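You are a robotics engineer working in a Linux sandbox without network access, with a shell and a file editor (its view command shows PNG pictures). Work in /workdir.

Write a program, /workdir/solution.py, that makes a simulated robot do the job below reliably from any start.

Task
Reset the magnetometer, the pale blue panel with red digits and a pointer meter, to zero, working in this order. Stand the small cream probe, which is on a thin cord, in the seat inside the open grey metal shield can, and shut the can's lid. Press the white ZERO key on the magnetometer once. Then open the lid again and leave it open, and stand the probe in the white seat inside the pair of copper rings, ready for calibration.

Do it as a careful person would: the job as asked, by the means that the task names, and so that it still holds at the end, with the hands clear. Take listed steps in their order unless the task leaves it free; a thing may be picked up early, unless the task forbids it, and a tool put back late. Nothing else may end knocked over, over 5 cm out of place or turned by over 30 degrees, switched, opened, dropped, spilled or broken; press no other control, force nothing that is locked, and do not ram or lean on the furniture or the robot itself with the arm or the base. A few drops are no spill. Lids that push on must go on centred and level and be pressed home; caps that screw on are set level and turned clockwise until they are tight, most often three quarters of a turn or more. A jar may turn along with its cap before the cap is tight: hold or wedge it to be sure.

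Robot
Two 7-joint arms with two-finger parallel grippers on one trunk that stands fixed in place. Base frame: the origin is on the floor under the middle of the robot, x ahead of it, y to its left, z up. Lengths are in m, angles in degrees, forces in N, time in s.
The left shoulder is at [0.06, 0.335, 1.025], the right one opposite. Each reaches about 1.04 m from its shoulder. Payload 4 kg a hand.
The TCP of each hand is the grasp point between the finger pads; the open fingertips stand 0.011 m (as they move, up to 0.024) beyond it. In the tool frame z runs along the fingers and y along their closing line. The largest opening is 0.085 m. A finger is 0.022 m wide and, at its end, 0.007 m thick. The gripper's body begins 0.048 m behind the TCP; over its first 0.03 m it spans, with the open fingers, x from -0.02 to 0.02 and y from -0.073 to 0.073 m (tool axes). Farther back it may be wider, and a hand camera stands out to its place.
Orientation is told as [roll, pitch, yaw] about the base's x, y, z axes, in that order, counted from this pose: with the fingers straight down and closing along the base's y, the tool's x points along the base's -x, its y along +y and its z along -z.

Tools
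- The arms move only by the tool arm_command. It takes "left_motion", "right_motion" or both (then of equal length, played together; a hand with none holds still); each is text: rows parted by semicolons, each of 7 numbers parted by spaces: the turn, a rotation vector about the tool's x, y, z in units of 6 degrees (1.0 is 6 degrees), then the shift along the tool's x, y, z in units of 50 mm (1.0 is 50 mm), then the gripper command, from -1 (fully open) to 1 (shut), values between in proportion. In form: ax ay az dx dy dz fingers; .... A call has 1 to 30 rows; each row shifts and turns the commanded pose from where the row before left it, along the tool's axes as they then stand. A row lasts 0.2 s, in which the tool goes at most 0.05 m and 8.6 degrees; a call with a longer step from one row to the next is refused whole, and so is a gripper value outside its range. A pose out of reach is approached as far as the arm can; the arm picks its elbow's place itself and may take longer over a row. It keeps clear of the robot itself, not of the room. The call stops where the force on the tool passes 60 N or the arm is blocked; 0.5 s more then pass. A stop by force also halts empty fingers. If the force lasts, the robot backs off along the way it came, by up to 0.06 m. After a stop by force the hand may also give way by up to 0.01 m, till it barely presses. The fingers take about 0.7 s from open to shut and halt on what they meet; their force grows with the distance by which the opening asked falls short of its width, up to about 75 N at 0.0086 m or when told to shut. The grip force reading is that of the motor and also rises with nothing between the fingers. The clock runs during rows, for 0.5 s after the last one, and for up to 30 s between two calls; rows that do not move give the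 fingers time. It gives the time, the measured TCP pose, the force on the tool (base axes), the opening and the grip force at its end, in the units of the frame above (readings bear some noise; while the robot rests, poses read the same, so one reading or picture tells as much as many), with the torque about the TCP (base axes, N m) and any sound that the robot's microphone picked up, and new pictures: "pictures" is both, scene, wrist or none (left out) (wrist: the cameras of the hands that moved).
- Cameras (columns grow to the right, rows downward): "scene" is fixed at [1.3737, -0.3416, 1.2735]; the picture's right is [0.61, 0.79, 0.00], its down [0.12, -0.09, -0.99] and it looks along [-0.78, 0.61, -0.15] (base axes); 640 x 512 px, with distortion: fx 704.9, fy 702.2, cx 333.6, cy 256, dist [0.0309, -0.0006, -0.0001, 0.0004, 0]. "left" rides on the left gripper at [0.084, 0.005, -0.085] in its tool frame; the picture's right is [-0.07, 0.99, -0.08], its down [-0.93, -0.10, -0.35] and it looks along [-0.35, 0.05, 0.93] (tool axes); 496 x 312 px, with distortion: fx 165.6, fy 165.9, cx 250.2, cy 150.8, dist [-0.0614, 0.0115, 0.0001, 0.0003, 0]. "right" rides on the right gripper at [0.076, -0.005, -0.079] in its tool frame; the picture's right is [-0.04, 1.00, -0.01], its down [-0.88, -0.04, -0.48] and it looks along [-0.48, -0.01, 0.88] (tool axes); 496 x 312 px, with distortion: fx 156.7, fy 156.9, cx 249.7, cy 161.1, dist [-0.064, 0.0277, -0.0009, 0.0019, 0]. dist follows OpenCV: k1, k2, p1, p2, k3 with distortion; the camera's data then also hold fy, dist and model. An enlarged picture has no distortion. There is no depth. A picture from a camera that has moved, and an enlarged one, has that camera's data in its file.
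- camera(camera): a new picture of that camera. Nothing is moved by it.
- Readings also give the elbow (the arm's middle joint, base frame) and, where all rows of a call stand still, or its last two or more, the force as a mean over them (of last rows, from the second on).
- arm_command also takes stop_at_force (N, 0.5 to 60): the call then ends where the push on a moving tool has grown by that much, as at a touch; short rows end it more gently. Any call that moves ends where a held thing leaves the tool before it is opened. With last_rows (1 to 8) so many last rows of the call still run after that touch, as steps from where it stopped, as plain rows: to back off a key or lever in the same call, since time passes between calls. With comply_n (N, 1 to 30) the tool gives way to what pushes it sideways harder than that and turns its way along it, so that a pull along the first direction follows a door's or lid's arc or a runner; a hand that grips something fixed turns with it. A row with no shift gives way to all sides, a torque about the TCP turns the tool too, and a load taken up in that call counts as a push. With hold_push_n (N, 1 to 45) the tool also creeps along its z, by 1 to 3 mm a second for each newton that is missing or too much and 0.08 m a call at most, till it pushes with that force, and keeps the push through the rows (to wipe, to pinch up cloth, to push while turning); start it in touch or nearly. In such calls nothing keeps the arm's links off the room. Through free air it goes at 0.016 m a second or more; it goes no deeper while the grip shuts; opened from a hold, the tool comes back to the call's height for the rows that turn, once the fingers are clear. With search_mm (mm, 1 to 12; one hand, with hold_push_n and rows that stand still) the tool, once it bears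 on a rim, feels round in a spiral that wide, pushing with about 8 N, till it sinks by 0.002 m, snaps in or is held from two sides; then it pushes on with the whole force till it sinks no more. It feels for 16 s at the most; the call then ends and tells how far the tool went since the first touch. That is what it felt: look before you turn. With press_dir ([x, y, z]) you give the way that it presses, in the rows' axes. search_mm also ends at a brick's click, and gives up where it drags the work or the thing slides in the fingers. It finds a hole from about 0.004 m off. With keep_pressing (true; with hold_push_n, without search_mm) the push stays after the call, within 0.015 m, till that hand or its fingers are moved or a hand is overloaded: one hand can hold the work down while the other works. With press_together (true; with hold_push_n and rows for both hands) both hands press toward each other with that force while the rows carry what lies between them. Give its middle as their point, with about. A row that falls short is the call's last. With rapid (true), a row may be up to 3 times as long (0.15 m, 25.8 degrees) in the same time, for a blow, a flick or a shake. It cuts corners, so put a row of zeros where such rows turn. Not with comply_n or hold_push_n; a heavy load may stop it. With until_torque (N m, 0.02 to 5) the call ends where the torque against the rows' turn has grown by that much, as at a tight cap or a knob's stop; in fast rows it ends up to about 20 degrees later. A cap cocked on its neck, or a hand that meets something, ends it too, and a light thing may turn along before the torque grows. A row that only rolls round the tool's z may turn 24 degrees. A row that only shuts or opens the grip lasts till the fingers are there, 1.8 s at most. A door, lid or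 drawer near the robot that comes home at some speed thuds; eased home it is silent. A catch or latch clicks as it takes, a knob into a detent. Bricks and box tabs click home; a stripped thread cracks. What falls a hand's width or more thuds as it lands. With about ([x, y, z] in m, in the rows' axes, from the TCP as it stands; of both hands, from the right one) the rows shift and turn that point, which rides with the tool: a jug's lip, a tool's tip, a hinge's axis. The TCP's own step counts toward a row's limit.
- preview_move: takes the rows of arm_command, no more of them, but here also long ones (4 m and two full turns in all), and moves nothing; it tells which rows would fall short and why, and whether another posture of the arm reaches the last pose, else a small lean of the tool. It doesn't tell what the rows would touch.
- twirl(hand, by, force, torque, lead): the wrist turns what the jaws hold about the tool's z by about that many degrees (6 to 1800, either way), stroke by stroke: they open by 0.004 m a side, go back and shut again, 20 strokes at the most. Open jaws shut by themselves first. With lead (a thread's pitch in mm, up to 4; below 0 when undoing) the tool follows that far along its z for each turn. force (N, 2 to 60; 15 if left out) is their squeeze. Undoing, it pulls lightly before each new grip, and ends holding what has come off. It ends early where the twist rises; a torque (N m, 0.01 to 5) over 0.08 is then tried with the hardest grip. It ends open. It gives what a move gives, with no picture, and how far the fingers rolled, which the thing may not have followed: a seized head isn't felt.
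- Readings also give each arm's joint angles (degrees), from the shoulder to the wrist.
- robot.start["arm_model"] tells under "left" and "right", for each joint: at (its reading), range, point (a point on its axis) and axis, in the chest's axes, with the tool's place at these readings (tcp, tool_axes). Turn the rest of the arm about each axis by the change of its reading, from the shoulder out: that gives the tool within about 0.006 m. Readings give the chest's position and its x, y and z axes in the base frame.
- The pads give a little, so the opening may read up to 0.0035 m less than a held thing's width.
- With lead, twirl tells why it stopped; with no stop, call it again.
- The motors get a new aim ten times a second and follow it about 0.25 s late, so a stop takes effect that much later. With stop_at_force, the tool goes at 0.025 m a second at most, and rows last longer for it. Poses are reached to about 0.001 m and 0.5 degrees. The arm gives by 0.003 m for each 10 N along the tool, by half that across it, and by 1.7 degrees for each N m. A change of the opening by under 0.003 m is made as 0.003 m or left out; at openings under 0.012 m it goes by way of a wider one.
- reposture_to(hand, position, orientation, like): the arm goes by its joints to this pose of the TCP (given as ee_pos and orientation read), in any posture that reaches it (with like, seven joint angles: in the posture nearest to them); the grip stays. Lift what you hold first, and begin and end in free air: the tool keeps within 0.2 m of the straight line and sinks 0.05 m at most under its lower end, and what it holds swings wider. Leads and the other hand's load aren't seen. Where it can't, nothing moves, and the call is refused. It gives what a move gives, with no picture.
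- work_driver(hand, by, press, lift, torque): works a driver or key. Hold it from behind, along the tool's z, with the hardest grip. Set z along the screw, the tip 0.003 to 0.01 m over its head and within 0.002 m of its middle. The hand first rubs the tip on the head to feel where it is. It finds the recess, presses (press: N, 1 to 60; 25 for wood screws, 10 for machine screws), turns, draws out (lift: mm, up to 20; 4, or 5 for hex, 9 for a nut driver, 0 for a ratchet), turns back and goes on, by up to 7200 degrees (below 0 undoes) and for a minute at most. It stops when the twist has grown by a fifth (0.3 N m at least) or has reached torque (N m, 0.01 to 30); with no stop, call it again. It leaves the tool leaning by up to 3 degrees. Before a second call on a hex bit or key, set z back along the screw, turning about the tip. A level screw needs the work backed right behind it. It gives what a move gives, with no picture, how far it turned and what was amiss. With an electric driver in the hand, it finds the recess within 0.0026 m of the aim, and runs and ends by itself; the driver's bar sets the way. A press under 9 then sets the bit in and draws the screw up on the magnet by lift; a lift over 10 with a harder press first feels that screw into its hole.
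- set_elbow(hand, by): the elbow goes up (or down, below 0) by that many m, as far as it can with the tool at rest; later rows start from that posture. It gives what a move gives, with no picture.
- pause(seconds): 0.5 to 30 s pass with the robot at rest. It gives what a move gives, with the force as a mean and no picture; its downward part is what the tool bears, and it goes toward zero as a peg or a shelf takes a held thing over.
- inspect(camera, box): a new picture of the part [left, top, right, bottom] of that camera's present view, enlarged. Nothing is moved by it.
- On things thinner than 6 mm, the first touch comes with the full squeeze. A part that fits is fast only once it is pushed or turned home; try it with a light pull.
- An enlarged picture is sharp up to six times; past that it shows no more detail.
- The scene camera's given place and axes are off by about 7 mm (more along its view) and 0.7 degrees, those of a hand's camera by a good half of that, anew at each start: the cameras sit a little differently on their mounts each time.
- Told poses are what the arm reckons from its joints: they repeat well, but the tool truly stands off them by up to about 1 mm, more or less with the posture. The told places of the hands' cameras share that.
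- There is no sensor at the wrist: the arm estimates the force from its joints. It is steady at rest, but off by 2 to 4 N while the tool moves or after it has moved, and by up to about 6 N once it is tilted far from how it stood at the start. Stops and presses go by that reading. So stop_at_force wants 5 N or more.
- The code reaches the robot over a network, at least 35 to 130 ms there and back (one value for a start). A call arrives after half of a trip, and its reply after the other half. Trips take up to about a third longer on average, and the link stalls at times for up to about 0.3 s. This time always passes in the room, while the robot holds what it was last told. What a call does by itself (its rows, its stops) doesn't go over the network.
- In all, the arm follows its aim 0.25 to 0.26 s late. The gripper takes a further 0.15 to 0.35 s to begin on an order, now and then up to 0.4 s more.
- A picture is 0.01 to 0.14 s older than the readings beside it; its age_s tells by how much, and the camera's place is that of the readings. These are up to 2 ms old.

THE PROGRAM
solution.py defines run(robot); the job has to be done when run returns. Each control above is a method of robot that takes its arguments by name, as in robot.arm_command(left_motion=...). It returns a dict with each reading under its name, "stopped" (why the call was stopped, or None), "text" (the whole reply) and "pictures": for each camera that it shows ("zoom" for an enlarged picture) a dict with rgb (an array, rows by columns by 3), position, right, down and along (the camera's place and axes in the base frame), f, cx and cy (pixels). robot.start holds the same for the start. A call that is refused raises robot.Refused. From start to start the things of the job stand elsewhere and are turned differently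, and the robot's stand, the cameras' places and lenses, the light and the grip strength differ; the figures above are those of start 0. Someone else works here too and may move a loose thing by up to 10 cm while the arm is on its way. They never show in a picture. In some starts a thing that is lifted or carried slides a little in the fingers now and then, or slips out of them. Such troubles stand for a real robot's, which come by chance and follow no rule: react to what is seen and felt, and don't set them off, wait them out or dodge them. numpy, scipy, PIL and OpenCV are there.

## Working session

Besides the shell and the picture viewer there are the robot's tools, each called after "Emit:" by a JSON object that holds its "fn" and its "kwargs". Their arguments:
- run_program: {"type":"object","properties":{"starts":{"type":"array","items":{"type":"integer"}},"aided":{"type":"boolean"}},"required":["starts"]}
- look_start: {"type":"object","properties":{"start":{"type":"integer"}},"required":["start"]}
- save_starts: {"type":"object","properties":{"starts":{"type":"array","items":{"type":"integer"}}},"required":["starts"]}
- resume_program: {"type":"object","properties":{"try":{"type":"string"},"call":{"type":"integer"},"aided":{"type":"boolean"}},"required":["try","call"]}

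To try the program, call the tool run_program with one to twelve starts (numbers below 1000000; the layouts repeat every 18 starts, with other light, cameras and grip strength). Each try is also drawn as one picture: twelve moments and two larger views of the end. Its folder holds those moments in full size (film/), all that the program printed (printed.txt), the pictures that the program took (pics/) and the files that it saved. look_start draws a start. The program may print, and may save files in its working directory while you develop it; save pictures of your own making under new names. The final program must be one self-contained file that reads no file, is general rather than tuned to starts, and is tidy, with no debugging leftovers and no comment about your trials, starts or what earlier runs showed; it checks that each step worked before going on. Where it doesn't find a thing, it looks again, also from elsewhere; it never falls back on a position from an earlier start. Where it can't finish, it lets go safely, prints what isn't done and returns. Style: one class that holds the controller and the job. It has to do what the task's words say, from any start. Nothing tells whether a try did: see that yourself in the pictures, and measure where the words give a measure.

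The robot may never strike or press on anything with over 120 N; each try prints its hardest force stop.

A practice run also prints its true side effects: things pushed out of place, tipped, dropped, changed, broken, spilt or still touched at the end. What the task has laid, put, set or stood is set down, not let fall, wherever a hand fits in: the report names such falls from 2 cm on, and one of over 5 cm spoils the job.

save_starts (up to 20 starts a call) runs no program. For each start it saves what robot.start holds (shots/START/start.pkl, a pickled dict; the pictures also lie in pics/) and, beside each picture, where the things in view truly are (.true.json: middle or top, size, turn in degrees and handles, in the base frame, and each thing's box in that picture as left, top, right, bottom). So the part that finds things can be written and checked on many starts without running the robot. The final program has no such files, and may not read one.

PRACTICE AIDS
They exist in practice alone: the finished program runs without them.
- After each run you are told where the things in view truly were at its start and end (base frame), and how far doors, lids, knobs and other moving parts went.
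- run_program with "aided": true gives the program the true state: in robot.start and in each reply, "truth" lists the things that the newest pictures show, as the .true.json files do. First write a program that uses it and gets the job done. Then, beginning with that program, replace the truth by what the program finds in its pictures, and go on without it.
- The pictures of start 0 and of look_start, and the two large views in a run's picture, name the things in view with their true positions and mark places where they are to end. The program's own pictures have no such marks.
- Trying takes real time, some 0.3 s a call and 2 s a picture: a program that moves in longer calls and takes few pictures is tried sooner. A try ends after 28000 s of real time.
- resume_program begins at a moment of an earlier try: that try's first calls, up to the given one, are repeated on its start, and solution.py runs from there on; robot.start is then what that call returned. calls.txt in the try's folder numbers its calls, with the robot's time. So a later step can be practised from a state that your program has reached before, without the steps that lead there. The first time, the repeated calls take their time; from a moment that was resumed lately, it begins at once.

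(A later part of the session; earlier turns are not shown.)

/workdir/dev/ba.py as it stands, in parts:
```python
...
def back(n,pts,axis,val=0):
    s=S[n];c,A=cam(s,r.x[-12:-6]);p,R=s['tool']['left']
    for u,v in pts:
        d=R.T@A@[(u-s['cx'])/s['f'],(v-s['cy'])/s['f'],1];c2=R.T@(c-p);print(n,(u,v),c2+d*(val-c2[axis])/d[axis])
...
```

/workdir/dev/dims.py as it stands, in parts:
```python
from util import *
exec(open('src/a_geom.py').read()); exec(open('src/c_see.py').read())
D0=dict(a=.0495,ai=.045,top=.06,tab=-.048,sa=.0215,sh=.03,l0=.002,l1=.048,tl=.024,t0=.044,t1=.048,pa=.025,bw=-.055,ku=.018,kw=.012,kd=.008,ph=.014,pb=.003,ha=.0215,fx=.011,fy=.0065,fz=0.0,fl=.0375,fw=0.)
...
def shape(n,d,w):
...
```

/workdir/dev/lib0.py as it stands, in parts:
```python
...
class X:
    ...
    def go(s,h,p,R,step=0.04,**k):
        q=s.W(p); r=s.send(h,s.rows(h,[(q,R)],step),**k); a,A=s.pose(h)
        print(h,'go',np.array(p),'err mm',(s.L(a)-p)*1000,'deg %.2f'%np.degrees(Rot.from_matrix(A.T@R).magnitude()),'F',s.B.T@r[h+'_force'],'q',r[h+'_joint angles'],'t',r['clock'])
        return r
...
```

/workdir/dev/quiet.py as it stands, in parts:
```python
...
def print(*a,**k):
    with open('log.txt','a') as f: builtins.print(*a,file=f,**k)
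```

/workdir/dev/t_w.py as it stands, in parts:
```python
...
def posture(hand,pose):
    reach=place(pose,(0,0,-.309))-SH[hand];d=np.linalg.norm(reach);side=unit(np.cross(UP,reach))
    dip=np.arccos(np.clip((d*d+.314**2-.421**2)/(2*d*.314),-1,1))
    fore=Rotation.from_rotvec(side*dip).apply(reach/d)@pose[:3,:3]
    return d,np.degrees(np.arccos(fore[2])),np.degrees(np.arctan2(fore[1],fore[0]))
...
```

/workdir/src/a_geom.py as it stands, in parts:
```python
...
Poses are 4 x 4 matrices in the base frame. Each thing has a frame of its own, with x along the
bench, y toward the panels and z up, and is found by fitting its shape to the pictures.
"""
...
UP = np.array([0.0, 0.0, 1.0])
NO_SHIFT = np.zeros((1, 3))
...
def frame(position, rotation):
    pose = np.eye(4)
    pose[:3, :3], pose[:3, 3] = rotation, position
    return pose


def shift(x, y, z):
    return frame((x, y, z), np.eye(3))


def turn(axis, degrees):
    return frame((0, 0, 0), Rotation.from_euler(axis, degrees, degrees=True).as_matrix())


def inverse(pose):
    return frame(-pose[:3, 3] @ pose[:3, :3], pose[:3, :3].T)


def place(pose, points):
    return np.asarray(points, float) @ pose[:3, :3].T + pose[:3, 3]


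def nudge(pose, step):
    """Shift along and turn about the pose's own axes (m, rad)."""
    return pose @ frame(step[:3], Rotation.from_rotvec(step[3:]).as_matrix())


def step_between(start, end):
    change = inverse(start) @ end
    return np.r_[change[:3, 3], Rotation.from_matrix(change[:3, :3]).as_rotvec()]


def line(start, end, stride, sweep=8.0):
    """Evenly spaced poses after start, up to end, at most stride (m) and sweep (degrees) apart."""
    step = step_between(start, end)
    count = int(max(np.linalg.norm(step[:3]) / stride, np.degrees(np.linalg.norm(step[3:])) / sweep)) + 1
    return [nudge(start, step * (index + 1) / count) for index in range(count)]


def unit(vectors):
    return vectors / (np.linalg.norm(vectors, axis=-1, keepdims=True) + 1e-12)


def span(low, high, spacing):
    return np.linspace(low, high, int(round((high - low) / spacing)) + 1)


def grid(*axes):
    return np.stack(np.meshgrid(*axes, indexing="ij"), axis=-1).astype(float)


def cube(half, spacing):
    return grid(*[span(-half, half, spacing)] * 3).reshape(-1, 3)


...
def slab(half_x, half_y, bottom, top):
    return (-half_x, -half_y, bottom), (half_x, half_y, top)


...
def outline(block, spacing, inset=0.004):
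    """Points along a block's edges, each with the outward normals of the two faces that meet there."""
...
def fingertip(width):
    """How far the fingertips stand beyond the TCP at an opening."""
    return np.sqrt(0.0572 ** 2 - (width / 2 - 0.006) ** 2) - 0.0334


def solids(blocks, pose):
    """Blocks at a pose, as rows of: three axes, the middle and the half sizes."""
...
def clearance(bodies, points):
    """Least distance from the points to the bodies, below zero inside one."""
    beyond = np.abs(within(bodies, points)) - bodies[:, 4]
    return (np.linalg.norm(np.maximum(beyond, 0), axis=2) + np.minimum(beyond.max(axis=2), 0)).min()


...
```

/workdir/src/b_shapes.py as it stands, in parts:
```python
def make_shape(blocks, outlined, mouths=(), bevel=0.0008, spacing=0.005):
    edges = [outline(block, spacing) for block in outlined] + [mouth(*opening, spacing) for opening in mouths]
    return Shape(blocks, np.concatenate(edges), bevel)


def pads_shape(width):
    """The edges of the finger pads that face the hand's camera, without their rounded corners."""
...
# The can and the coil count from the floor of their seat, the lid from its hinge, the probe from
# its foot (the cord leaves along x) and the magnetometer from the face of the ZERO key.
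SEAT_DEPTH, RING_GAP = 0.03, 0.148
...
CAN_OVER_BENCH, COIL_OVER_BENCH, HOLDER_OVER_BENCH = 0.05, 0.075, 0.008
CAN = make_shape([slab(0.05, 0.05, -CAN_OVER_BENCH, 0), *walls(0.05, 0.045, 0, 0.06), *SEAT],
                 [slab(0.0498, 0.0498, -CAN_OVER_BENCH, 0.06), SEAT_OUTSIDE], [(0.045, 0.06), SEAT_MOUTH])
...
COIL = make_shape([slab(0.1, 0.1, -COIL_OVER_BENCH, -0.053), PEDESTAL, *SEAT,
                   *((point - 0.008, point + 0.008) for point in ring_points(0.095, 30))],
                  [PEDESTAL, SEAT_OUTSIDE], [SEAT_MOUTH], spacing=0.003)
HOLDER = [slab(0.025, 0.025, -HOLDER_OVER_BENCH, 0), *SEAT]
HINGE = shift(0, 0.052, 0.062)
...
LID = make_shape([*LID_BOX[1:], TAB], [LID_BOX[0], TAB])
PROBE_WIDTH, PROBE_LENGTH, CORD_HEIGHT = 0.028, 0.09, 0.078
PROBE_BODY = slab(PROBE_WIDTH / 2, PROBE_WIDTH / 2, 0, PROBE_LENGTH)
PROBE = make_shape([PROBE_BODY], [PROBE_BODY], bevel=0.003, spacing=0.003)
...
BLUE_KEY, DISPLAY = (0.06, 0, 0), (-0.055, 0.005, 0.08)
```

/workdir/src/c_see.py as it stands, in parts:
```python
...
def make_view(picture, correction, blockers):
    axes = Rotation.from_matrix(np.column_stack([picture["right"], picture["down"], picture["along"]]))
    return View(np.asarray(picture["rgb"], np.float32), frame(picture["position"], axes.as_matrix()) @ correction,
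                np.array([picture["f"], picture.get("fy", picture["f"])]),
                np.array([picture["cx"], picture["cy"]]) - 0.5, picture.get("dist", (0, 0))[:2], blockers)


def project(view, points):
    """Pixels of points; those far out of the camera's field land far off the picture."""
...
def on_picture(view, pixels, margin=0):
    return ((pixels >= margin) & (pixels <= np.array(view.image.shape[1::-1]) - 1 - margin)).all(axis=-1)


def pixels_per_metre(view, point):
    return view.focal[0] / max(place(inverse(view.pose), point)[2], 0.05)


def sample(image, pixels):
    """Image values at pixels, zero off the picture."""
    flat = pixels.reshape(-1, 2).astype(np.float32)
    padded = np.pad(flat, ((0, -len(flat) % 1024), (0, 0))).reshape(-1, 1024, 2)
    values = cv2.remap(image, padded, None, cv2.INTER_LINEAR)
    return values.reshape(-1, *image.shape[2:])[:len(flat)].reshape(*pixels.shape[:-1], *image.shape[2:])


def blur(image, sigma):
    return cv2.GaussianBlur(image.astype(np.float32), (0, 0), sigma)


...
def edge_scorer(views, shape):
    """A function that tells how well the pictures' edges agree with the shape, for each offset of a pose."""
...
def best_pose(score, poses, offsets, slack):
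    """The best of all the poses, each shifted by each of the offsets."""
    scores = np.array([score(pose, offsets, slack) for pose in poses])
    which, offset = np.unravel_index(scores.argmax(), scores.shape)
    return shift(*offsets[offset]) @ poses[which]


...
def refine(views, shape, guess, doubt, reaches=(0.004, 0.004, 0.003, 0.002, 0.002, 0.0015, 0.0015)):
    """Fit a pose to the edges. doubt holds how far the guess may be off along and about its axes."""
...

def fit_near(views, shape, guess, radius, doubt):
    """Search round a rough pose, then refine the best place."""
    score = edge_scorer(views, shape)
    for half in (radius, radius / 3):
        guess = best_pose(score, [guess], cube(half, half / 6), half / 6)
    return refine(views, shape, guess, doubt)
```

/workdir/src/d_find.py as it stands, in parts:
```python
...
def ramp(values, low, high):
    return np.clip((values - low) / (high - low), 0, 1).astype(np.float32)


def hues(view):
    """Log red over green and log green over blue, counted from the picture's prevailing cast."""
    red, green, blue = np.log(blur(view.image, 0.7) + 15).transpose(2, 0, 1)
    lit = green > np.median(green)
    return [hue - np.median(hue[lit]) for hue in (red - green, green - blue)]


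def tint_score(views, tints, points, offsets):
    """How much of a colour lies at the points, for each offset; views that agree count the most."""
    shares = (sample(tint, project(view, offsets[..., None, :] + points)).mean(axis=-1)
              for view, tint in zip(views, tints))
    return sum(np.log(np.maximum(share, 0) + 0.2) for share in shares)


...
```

```bash
cd /workdir && python3 - <<'E'
s=open('src/b_shapes.py').read().rstrip()+'''
CORD_ROOT = ((0.012, -0.0023, CORD_HEIGHT - 0.0023), (0.03, 0.0023, CORD_HEIGHT + 0.0023))
CORD = make_shape([PROBE_BODY], [CORD_ROOT], bevel=0.0023, spacing=0.001)
# The wall of panels, then the rows of knobs and the cord's socket that stand out of it.
RACK = [((-1.5, 0.006, -0.2), (1.5, 0.4, 0.4)), ((-1.5, -0.018, -0.03), (-0.068, 0.006, 0.04)),
        ((-1.5, -0.018, 0.18), (0.1, 0.006, 0.26)), ((0.18, -0.015, -0.035), (0.21, 0.006, -0.005))]
BLOCKS = {"can": CAN.blocks, "lid": LID.blocks, "coil": COIL.blocks, "holder": HOLDER, "probe": PROBE.blocks,
          "magnetometer": RACK}
WORK_WIDTH = 0.42  # The hands stay high farther than this to either side of the magnetometer.
'''
s='\n\n'+s.lstrip('\n')
open('src/b_shapes.py','w').write(s)
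s=open('src/c_see.py').read()
s=s.replace('''    score = edge_scorer(views, shape)
    for half in (radius, radius / 3):
        guess = best_pose(score, [guess], cube(half, half / 6), half / 6)
''','''    edges = edge_scorer(views, shape)

    def score(pose, offsets, slack):
        strayed = np.linalg.norm(offsets, axis=1) / radius + 10 * np.linalg.norm(step_between(guess, pose)[3:])
        return edges(pose, offsets, slack) * (1 - 0.03 * strayed)

    for share in (1, 1 / 3):
        poses = [nudge(guess, share * np.array(variant)) for variant in variants]
        guess = best_pose(score, [guess, *poses], cube(share * radius, share * radius / 6), share * radius / 6)
''').replace('def fit_near(views, shape, guess, radius, doubt):','def fit_near(views, shape, guess, radius, doubt, variants=()):').replace('"""Search round a rough pose, then refine the best place."""','"""Search round a rough pose and its variants (steps from it), then refine the best one."""')
open('src/c_see.py','w').write(s)
E
cat >> src/d_find.py <<'E'


def spot_magnetometer(views, can):
    """Where the panel with the red digits and the blue key is, or None."""
    tints = [hues(view) for view in views]
    digits = [blur(ramp(red, 0.8, 1.2) * ramp(yellow, 0.45, 0.25) * ramp(view.image[..., 0], 70, 130), 3)
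              for view, (red, yellow) in zip(views, tints)]
    blue = [blur(ramp(red + yellow, -0.6, -0.9), 3) for red, yellow in tints]
    text = DISPLAY + grid(span(-0.03, 0.03, 0.015), [0], [0]).reshape(-1, 3)

    def score(pose, offsets, weight):
        return (tint_score(views, digits, place(pose, text), offsets)
                + weight * tint_score(views, blue, place(pose, [BLUE_KEY]), offsets))

    offsets = grid(span(-0.6, 0.6, 0.008), span(0.1, 0.45, 0.008), span(0, 0.3, 0.008)).reshape(-1, 3)
    pose = best_pose(score, [can], offsets @ can[:3, :3].T, 1)
    lit = [sample(tint, project(view, place(pose, text))).mean() > 0.1 for view, tint in zip(views, digits)]
    return pose if sum(lit) >= 2 else None


def bench_colour(view, bench):
    pixels = project(view, place(bench, grid(span(-0.4, 0.4, 0.01), span(-0.15, 0.15, 0.01), [0]).reshape(-1, 3)))
    colours = sample(view.image, pixels[on_picture(view, pixels)])
    return np.median(colours[colours[:, 2] >= np.median(colours[:, 2])], axis=0)


def cream(view, ground):
    """What is lighter and a little warmer than the ground colour."""
    red, green, blue = np.log((blur(view.image, 1) + 15) / (ground + 15)).transpose(2, 0, 1)
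    return (ramp((red + green) / 2, -0.2, 0.15) * (0.2 + 0.8 * ramp(red - blue, 0.02, 0.08))
            * ramp(red - blue, 0.4, 0.25))


def spot_probes(views, tints, zone):
    """Points over the work zone that are cream in all views, likeliest first."""
    cells = place(zone, grid(span(-WORK_WIDTH, WORK_WIDTH, 0.008), span(-0.42, -0.01, 0.008),
                             span(0.014, 0.174, 0.008)).reshape(-1, 3))
    blobs = [blur(tint, 2) - blur(tint, 25) for tint in tints]
    score = tint_score(views, blobs, NO_SHIFT, cells)
    for _ in range(3):
        spot = cells[score.argmax()]
        score[np.linalg.norm(cells - spot, axis=1) < 0.06] = -np.inf
        yield spot


def fit_probe(views, tints, bench, spot):
    """The probe's pose round a cream spot, whether it stands, leans or lies."""
    edges = edge_scorer(views, PROBE)
    tints = [blur(tint, 0.004 * pixels_per_metre(view, spot)) for view, tint in zip(views, tints)]
    core, foot = grid([0], [0], span(0.01, 0.08, 0.01)).reshape(-1, 3), shift(0, 0, -PROBE_LENGTH / 2)

    def colour(pose, offsets, _):
        height = place(pose, PROBE.edges[:, 0])[:, 2].min() + offsets[:, 2] - bench[2, 3]
        return 0.25 * tint_score(views, tints, place(pose, core), offsets) - np.maximum(2 * height, -50 * height - 0.2)

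    def score(pose, offsets, slack):
        return colour(pose, offsets, slack) + edges(pose, offsets, slack)

    def settle(pose):
        for stride, angle in ((0.003, 8), (0.0015, 4)):
            turned = [pose @ inverse(foot) @ turn("xyz", angles) @ foot for angles in cube(angle, angle)]
            pose = best_pose(score, turned, cube(2 * stride, stride), stride)
        return refine(views, PROBE, pose, (0.01, 0.01, 0.01, 0.1, 0.1, 0.1))

    rough = []
    for lean, headings in ((0, 1), (22, 8), (45, 12), (68, 16), (90, 24)):
        for heading in np.arange(headings) * 360 / headings:
            pose = frame(spot, bench[:3, :3]) @ turn("zyz", (-heading, lean, heading)) @ foot
            pose = best_pose(colour, [pose], cube(0.04, 0.005), None) @ turn("z", heading)
            rough.append(best_pose(score, [pose @ turn("z", roll) for roll in (0, 22, -22, 45)],
                                   cube(0.012, 0.004), 0.004))
    rough.sort(key=lambda pose: -score(pose, NO_SHIFT, 0.004)[0])
    return max(map(settle, rough[:8]), key=lambda fit: score(fit.pose, NO_SHIFT, 0.0015)[0])


def face_cord(views, probe):
    """Of the eight poses that fill the same space, the one whose cord leaves where the pictures show it."""
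    edges, root = edge_scorer(views, CORD), shift(PROBE_WIDTH / 2, 0, CORD_HEIGHT)
    bends = [root @ turn("yz", angles) @ inverse(root) for angles in itertools.product((-20, 0, 20), repeat=2)]
    poses = [probe @ end @ turn("z", quarter) for quarter in (0, 90, 180, 270)
             for end in (np.eye(4), shift(0, 0, PROBE_LENGTH) @ turn("x", 180))]
    return max(poses, key=lambda pose: max(edges(pose @ bend, cube(0.002, 0.001), 0.001).max() for bend in bends))


def fit_lid(views, can):
    """The lid's fit and how far it is open, in degrees."""
    swung = [can @ HINGE @ turn("x", -angle) for angle in range(0, 122, 2)]
    rough = best_pose(edge_scorer(views, LID), swung, NO_SHIFT, 0.003)
    fit = refine(views, LID, rough, (0.001, 0.001, 0.001, 0.1, 0, 0.003))
    return fit, -np.degrees(step_between(can, fit.pose)[3])
E
cat > src/e_arm.py <<'E'


# ---------------------------------------------------------------- arms and hands

SHOULDERS = {"left": np.array([0.06, 0.335, 1.025]), "right": np.array([0.06, -0.335, 1.025])}
UPPER_ARM, FOREARM, HAND_LENGTH = 0.421, 0.314, 0.309
FINGERS_DOWN = np.diag([-1.0, 1.0, -1.0])
REST_JOINTS = [0, -15, 0, 102, 0, 58, 0]
WIDE_OPEN, AROUND_PROBE, AROUND_TAB, ON_TAB = 0.085, 0.044, 0.078, 0.057


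def pointing(tilt):
    """The tool closing along x, tilted from straight down toward y, with its camera on top."""
    return turn("x", tilt) @ turn("z", -90) @ frame((0, 0, 0), FINGERS_DOWN)


def rest_pose(hand):
    return shift(*SHOULDERS[hand] + (0.38, 0, 0.17)) @ turn("z", -90) @ pointing(35)


def hand_blocks(width, margin=0.0):
    """The gripper in the tool frame; margin is added round all but the fingers."""
    half, tip = width / 2, fingertip(width)
    finger = np.array([((-0.011, half, tip - 0.04), (0.011, half + 0.007, tip)),
                       ((-0.011, half, tip - 0.04), (0.011, half + 0.014, tip - 0.01)),
                       ((-0.02, half, tip - 0.065), (0.02, half + 0.034, tip - 0.042))])
    knuckles = 0.06 + 0.15 * width
    bulk = np.array([slab(0.02, knuckles, -0.1, tip - 0.065), slab(0.044, 0.02, -0.36, -0.085),
                     slab(0.02, 0.044, -0.36, -0.085), ((0.04, -0.022, -0.16), (0.098, 0.022, -0.078)),
                     ((-0.057, -0.018, -0.12), (-0.03, 0.018, -0.08))])
    return np.concatenate([finger, np.sort(finger * (1, -1, 1), axis=1), bulk + [[-margin], [margin]]])


@functools.cache
def hand_points(width):
    return np.concatenate([outline(block, 0.01, 0)[:, 0] for block in hand_blocks(width, 0.007)])


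def wrist_state(hand, pose):
    """With the elbow up: the wrist's place from the shoulder, and its swivel, bend and roll in degrees."""
    reach = place(pose, (0, 0, -HAND_LENGTH)) - SHOULDERS[hand]
    distance, side = np.linalg.norm(reach), unit(np.cross(UP, reach))
    dip = np.arccos(np.clip((distance ** 2 + FOREARM ** 2 - UPPER_ARM ** 2) / (2 * distance * FOREARM), -1, 1))
    forearm = Rotation.from_rotvec(side * dip).apply(reach / distance)
    x, y, z = forearm @ pose[:3, :3]
    swivel = np.arctan2(pose[:3, 2] @ side, pose[:3, 2] @ np.cross(side, forearm))
    return reach, *np.degrees([swivel, np.arccos(np.clip(z, -1, 1)), np.arctan2(y, x)])


def strain(hand, pose):
    """How near the arm comes to one of its limits at a pose; from 1 on it is out of reach."""
    reach, swivel, bend, roll = wrist_state(hand, pose)
    return max(abs(np.linalg.norm(reach) - 0.5) / 0.225, 0.12 / np.hypot(*reach[:2]),
               abs(swivel) / 110, abs(bend - 62) / 52, abs(roll) / 165)


def probe_grips():
    """Ways to hold the probe, each with a cost. The best stop just short of the cord, at the head."""
    ways = [(CORD_HEIGHT, tilt) for tilt in (5, 20, 30, 38, 45, 52, 60, 70, 80)]
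    ways += [(0.042, tilt) for tilt in (40, 65, 90, 115, 140)] + [(0.018, tilt) for tilt in (115, 140, 165)]
    for (height, tilt), quarter, roll in itertools.product(ways, (0, 90, 180, 270), (0, 180)):
        short = 0.004 if height == CORD_HEIGHT and quarter % 180 == 0 else -0.002
        tool = shift(0, 0, height) @ pointing(tilt) @ shift(0, 0, -fingertip(PROBE_WIDTH) - short) @ turn("z", roll)
        yield Grip(turn("z", quarter), tool, abs(tilt - 42) / 50 + roll / 180)


def tab_grip(hinge, angle, tilts, along=0.0, radius=0.1225):
    """The tool's pose when it pinches the lid's tab edge to edge; the tab pivots between the pads."""
    bearing = np.radians(angle + 22)
    return (hinge @ shift(along, -radius * np.cos(bearing), radius * np.sin(bearing))
            @ pointing(np.interp(angle, (0, LID_OPEN), tilts)) @ inverse(PINCH))


def key_touch(key, heading, tilt):
    """The tool's pose when the leading corner of its shut fingers meets the middle of the key."""
    aim = turn("z", heading) @ pointing(tilt)
    inward = aim[1, :3]
    corner = np.array([0.007, np.clip(0.05 * inward[1], -0.006, 0.006), fingertip(0) - 0.004])
    return key @ aim @ shift(*-corner - 0.004 * inward * (1, 0, 1))


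GRIPS = list(probe_grips())
PINCH = shift(-0.003, 0, fingertip(0.06) - 0.005)
LID_OPEN = 108
UPRIGHT = (0.02, 0.02, 0.02, 0, 0, 0.05)
LOOSE = (0.01, 0.01, 0.01, 0.03, 0.03, 0.03)
WELL_SEEN = 0.5
E
sed -i 's/^Fit = namedtuple.*/&\nGrip = namedtuple("Grip", "quarter tool cost")/' src/a_geom.py
cat > src/f_job.py <<'E'


# ---------------------------------------------------------------- the job

class MagnetometerReset:
    """Controls the robot through the job. A step that goes wrong raises RuntimeError and is tried again."""

    def __init__(self, robot):
        self.robot = robot
        self.reading = robot.start
        self.hand = None  # the hand at work; the other one rests
        self.aim = None  # the pose that its next rows start from
        self.opening = WIDE_OPEN
        self.load = None  # the probe's pose in the tool frame while it is held
        self.clicks = 0
        self.pressed = False
        self.poses = {}
        self.lenses = {camera: make_view(picture, np.eye(4), None)
                       for camera, picture in robot.start["pictures"].items()}
        self.mounts = {hand: inverse(self.tool(hand)) @ self.lenses[hand].pose for hand in SHOULDERS}
        self.corrections = {}
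        self.grounds = {}

    def run(self):
        steps = [("finding the can, the rings and the magnetometer", self.survey, 3),
                 ("seeing that the lid is open", lambda: self.set_lid(LID_OPEN), 4),
                 ("standing the probe in the can", lambda: self.stand_probe("can"), 10),
                 ("shutting the lid", lambda: self.set_lid(0), 5),
                 ("pressing ZERO", self.zero, 3),
                 ("opening the lid again", lambda: self.set_lid(LID_OPEN), 5),
                 ("standing the probe between the rings", lambda: self.stand_probe("coil"), 10),
                 ("seeing that the lid has stayed open", lambda: self.set_lid(LID_OPEN), 3)]
        for index, (_, step, attempts) in enumerate(steps):
            if not any(self.attempt(step) for _ in range(attempts)):
                print("Not done:", "; ".join(name for name, _, _ in steps[index:]))
                break
        self.attempt(self.rest)

    def attempt(self, step):
        """Run a step, which tells whether it has seen its result; after trouble, let go."""
        for action in (step, self.let_go):
            try:
                return action()
            except (RuntimeError, self.robot.Refused) as trouble:
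                print("Trouble:", trouble)
        return False

    # ------------------------------------------------------------ moving

    def tool(self, hand=None):
        hand = hand or self.hand
        attitude = Rotation.from_euler("xyz", self.reading[f"{hand}_orientation"], degrees=True)
        return frame(self.reading[f"{hand}_ee_pos"], attitude.as_matrix() @ FINGERS_DOWN)

    def width(self, hand=None):
        return self.reading[f"{hand or self.hand}_width"]

    def follow(self, poses, **options):
        """Lead the tool through the poses, a row each. Tells whether it was stopped on the way."""
        steps = [step_between(start, end) for start, end in zip([self.aim, *poses], poses)]
        rows = [" ".join(f"{value:.5f}" for value in (*np.degrees(step[3:]) / 6, *step[:3] / 0.05,
                                                      1 - 2 * self.opening / WIDE_OPEN)) for step in steps]
        for first in range(0, len(rows), 30):
            self.reading = self.robot.arm_command(**{f"{self.hand}_motion": ";".join(rows[first:first + 30])}, **options)
            self.clicks += self.reading["text"].partition("heard:")[2].partition("\n")[0].count("click")
            if self.reading["stopped"]:
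                break
        self.aim = self.tool() if self.reading["stopped"] else poses[-1]
        if self.load is not None and ("left the tool" in (self.reading["stopped"] or "") or self.width() < 0.02):
            self.load = None
            raise RuntimeError("the probe slipped out of the fingers")
        return bool(self.reading["stopped"])

    def move(self, poses, **options):
        """Go through free air, and check that the tool has arrived."""
        stopped = self.follow(poses, **options)
        self.aim = self.tool()
        miss = step_between(self.aim, poses[-1])
        if stopped or np.linalg.norm(miss[:3]) > 0.01 or np.linalg.norm(miss[3:]) > 0.06:
            raise RuntimeError(self.reading["stopped"] or "the arm fell short of a pose")

    def push(self, goal, stride, force):
        """Go straight toward a pose until something resists. Tells whether it did."""
        return self.follow(line(self.aim, goal, stride), stop_at_force=force)

    def withdraw(self, goal):
        """Go straight out of a touch."""
        self.follow(line(self.aim, goal, 0.015))
        self.aim = self.tool()

    def grip(self, opening):
        self.opening = opening
        self.follow([self.aim] * 2)

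    def relax(self):
        """Take the load off the arm by aiming it at where it is."""
        self.follow(line(self.aim, self.tool(), 0.005))

    def bench(self):
        return self.poses["can"] @ shift(0, 0, -CAN_OVER_BENCH)

    def bodies(self, without=()):
        known = [solids(BLOCKS[name], pose) for name, pose in self.poses.items() if name not in without]
        return np.concatenate([np.zeros((0, 5, 3)), *known])

    def obstacles(self, without=()):
        """What the hands keep off: the things, the bench, and the room over it that has not been looked at."""
        unseen = [slab(2, 0.4, 0, 0.21)]
        if "magnetometer" in self.poses:
            middle = step_between(self.bench(), self.poses["magnetometer"])[0]
            unseen = [np.add(unseen[0], (middle + side * (2 + WORK_WIDTH), 0, 0)) for side in (-1, 1)]
        return np.concatenate([self.bodies(without), solids([slab(2, 0.4, -0.1, 0), *unseen], self.bench())])

    @staticmethod
    def effort(hand, poses, opening, bodies):
        """The cost of holding a hand at these poses; infinite where it is out of reach or would touch."""
        worst = max(strain(hand, pose) for pose in poses)
        free = worst < 1 and all(clearance(bodies, place(pose, hand_points(opening))) > 0.001 for pose in poses)
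        return worst ** 6 if free else np.inf

    def travel(self, goal):
        """Go to a pose by the lowest way that is clear for the hand and its load."""
        bodies, points = self.obstacles(), hand_points(max(self.opening, round(self.width(), 3)))
        if self.load is not None:
            points = np.concatenate([points, place(self.load, PROBE.edges[:, 0])])
        ends = [self.aim, goal]
        margin = min(0.018, *(clearance(bodies, place(end, points)) for end in ends)) - 0.003
        for height in self.bench()[2, 3] + span(0, 0.39, 0.03):
            high = [shift(0, 0, max(height - end[2, 3], 0)) @ end for end in ends]
            legs = line(ends[0], high[0], 0.025), self.cross(*high), line(high[1], goal, 0.025)
            needs = margin, 0.015 if self.load is not None else margin, margin
            if all(clearance(bodies, place(pose, points)) > need for leg, need in zip(legs, needs) for pose in leg):
                return self.move(sum(legs, []))
        raise RuntimeError("there is no clear way for the hand")

    def cross(self, start, end):
        """A straight way on which the wrist rolls through the middle of its range, not past its stop."""
        middle = nudge(start, step_between(start, end) / 2)
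        first, halfway, last = (wrist_state(self.hand, pose)[3] for pose in (start, middle, end))
        if abs(first - last) > 150:
            middle = middle @ turn("z", halfway - (first + last) / 2)
        return line(start, middle, 0.03) + line(middle, end, 0.03)

    def straighten(self, hand):
        """Bring an arm that is high above the bench into its resting posture."""
        pose = rest_pose(hand)
        attitude = Rotation.from_matrix(pose[:3, :3] @ FINGERS_DOWN).as_euler("xyz", degrees=True)
        self.reading = self.robot.reposture_to(hand=hand, position=pose[:3, 3].tolist(),
                                               orientation=attitude.tolist(), like=REST_JOINTS)

    def rest(self):
        if self.hand and self.load is None:
            self.travel(rest_pose(self.hand))
            self.straighten(self.hand)
            self.hand = None

    def use(self, hand):
        """Set a hand to work, with its arm untwisted and its camera trued on its own finger pads."""
        joints = self.reading[f"{hand}_joint angles"]
        if hand != self.hand or abs(joints[2]) > 70 or abs(joints[4]) > 110 or joints[5] < 0:
            self.rest()
            self.hand, self.aim, self.opening = hand, self.tool(hand), WIDE_OPEN
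        if hand not in self.corrections:
            self.look_at(place(self.bench(), (0, 0.05, 0)), 0, 25, 0.42)
            self.grip(WIDE_OPEN)
            view = self.zoom(hand, self.tool()[:3, 3], 0.04)._replace(blockers=self.bodies())
            if not self.true_up(hand, view, pads_shape(self.width()), self.tool(), 0.01):
                raise RuntimeError(f"the {hand} camera does not see its fingers")

    def let_go(self):
        """Stand a held probe on a free part of the bench, free the fingers and draw back."""
        if self.hand is None:
            return
        self.relax()
        if self.load is not None:
            self.withdraw(shift(0, 0, 0.04) @ self.aim)
            held = self.tool() @ self.load
            lowest = place(held, PROBE.edges[:, 0])[:, 2].min()
            self.lay_down(shift(*self.free_spot()[:3, 3] - (*held[:2, 3], lowest)) @ held)
        else:
            self.grip(min(self.width() + 0.015, WIDE_OPEN))
            self.withdraw(self.aim @ shift(0, 0, -0.04))

    # ------------------------------------------------------------ looking

    def view(self, camera, picture, without):
        hands = [solids(hand_blocks(self.width(hand)), self.tool(hand)) for hand in SHOULDERS]
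        return make_view(picture, self.corrections.get(camera, np.eye(4)),
                         np.concatenate([self.bodies(without), *hands]))

    def glance(self, camera):
        return self.view(camera, self.robot.camera(camera=camera)["pictures"][camera], BLOCKS)

    def zoom(self, camera, point, radius, without=()):
        """An enlarged view round a point, or of the nearest part of the camera's field."""
        lens = self.lenses[camera]
        if camera in self.mounts:
            lens = lens._replace(pose=self.tool(camera) @ self.mounts[camera])
        size = np.array(lens.image.shape[1::-1])
        middle, half = np.clip(project(lens, point), 10, size - 10), max(radius * pixels_per_metre(lens, point), 20)
        box = np.clip([middle - half, middle + half], 0, size).astype(int).ravel().tolist()
        return self.view(camera, self.robot.inspect(camera=camera, box=box)["pictures"]["zoom"], without)

    def true_up(self, camera, view, shape, pose, radius):
        """Correct a camera's told place so that it sees a shape where that is known to be."""
        fit = fit_near([view], shape, pose, radius, (0.005, 0.005, 0.005, 0, 0, 0))
        if fit.support > WELL_SEEN:
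            self.corrections[camera] = (self.corrections.get(camera, np.eye(4))
                                        @ inverse(view.pose) @ pose @ inverse(fit.pose) @ view.pose)
        return fit.support > WELL_SEEN

    def look_at(self, point, side, lean, distance):
        """Hold the camera over a point, leaning sideways and toward the robot by about these angles."""
        bodies, options = self.obstacles(), []
        for farther, aside, forth, tilt in itertools.product((0, 0.04, 0.08, 0.16), (0, -15, 15, -35, 35),
                                                             (0, -15, 15), (5, 15, 25, 33)):
            eye = (frame(point, self.bench()[:3, :3]) @ turn("yx", (side + aside, lean + forth))
                   @ shift(0, 0, distance + farther))
            pose = frame(eye[:3, 3], self.bench()[:3, :3]) @ pointing(lean + forth + tilt)
            pose = pose @ shift(*-self.mounts[self.hand][:3, 3])
            cost = 5 * farther + abs(aside) / 30 + abs(forth) / 60 + abs(tilt - 18) / 100
            options.append((cost + strain(self.hand, pose) ** 6, pose))
        for _, pose in sorted(options, key=lambda option: option[0]):
            if self.effort(self.hand, [pose, shift(0, 0, -0.02) @ pose], WIDE_OPEN, bodies) < np.inf:
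                self.travel(pose)
                if self.opening < WIDE_OPEN:
                    self.grip(WIDE_OPEN)
                return
        raise RuntimeError("the hand cannot get a view")

    def examine(self, point, radius, lean, distance, without):
        """Two enlarged views of a point, from its left and from its right."""
        first = np.copysign(13, (self.aim[:3, 3] - point) @ self.bench()[:3, 0])
        views = []
        for side in (first, -first):
            self.look_at(point, side, lean, distance)
            views.append(self.zoom(self.hand, point, radius, without))
        return views

    def locate(self, name, shape, middle, radius, leans, distance, slack):
        """Measure a roughly known thing with the hand's camera, from another angle if need be."""
        for lean in leans:
            views = self.examine(place(self.poses[name], middle), radius, lean, distance, [name])
            fit = fit_near(views, shape, self.poses[name], slack, UPRIGHT)
            if fit.support > WELL_SEEN:
                self.poses[name] = fit.pose
                return views
        raise RuntimeError(f"the {name} is not seen")

    def sweep(self, places):
        """Wide views from high over the bench, at these distances along it from the can."""
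        views = []
        for along in places:
            self.look_at(place(self.bench(), (along, 0.05, 0)), 0, 25, 0.42)
            views.append(self.glance(self.hand))
        return views

    def survey(self):
        """Find the coil, the can and the magnetometer; each attempt adds views from new places."""
        if not self.overviews:
            for hand in SHOULDERS:
                self.straighten(hand)
E
```

```text
(no output)
```

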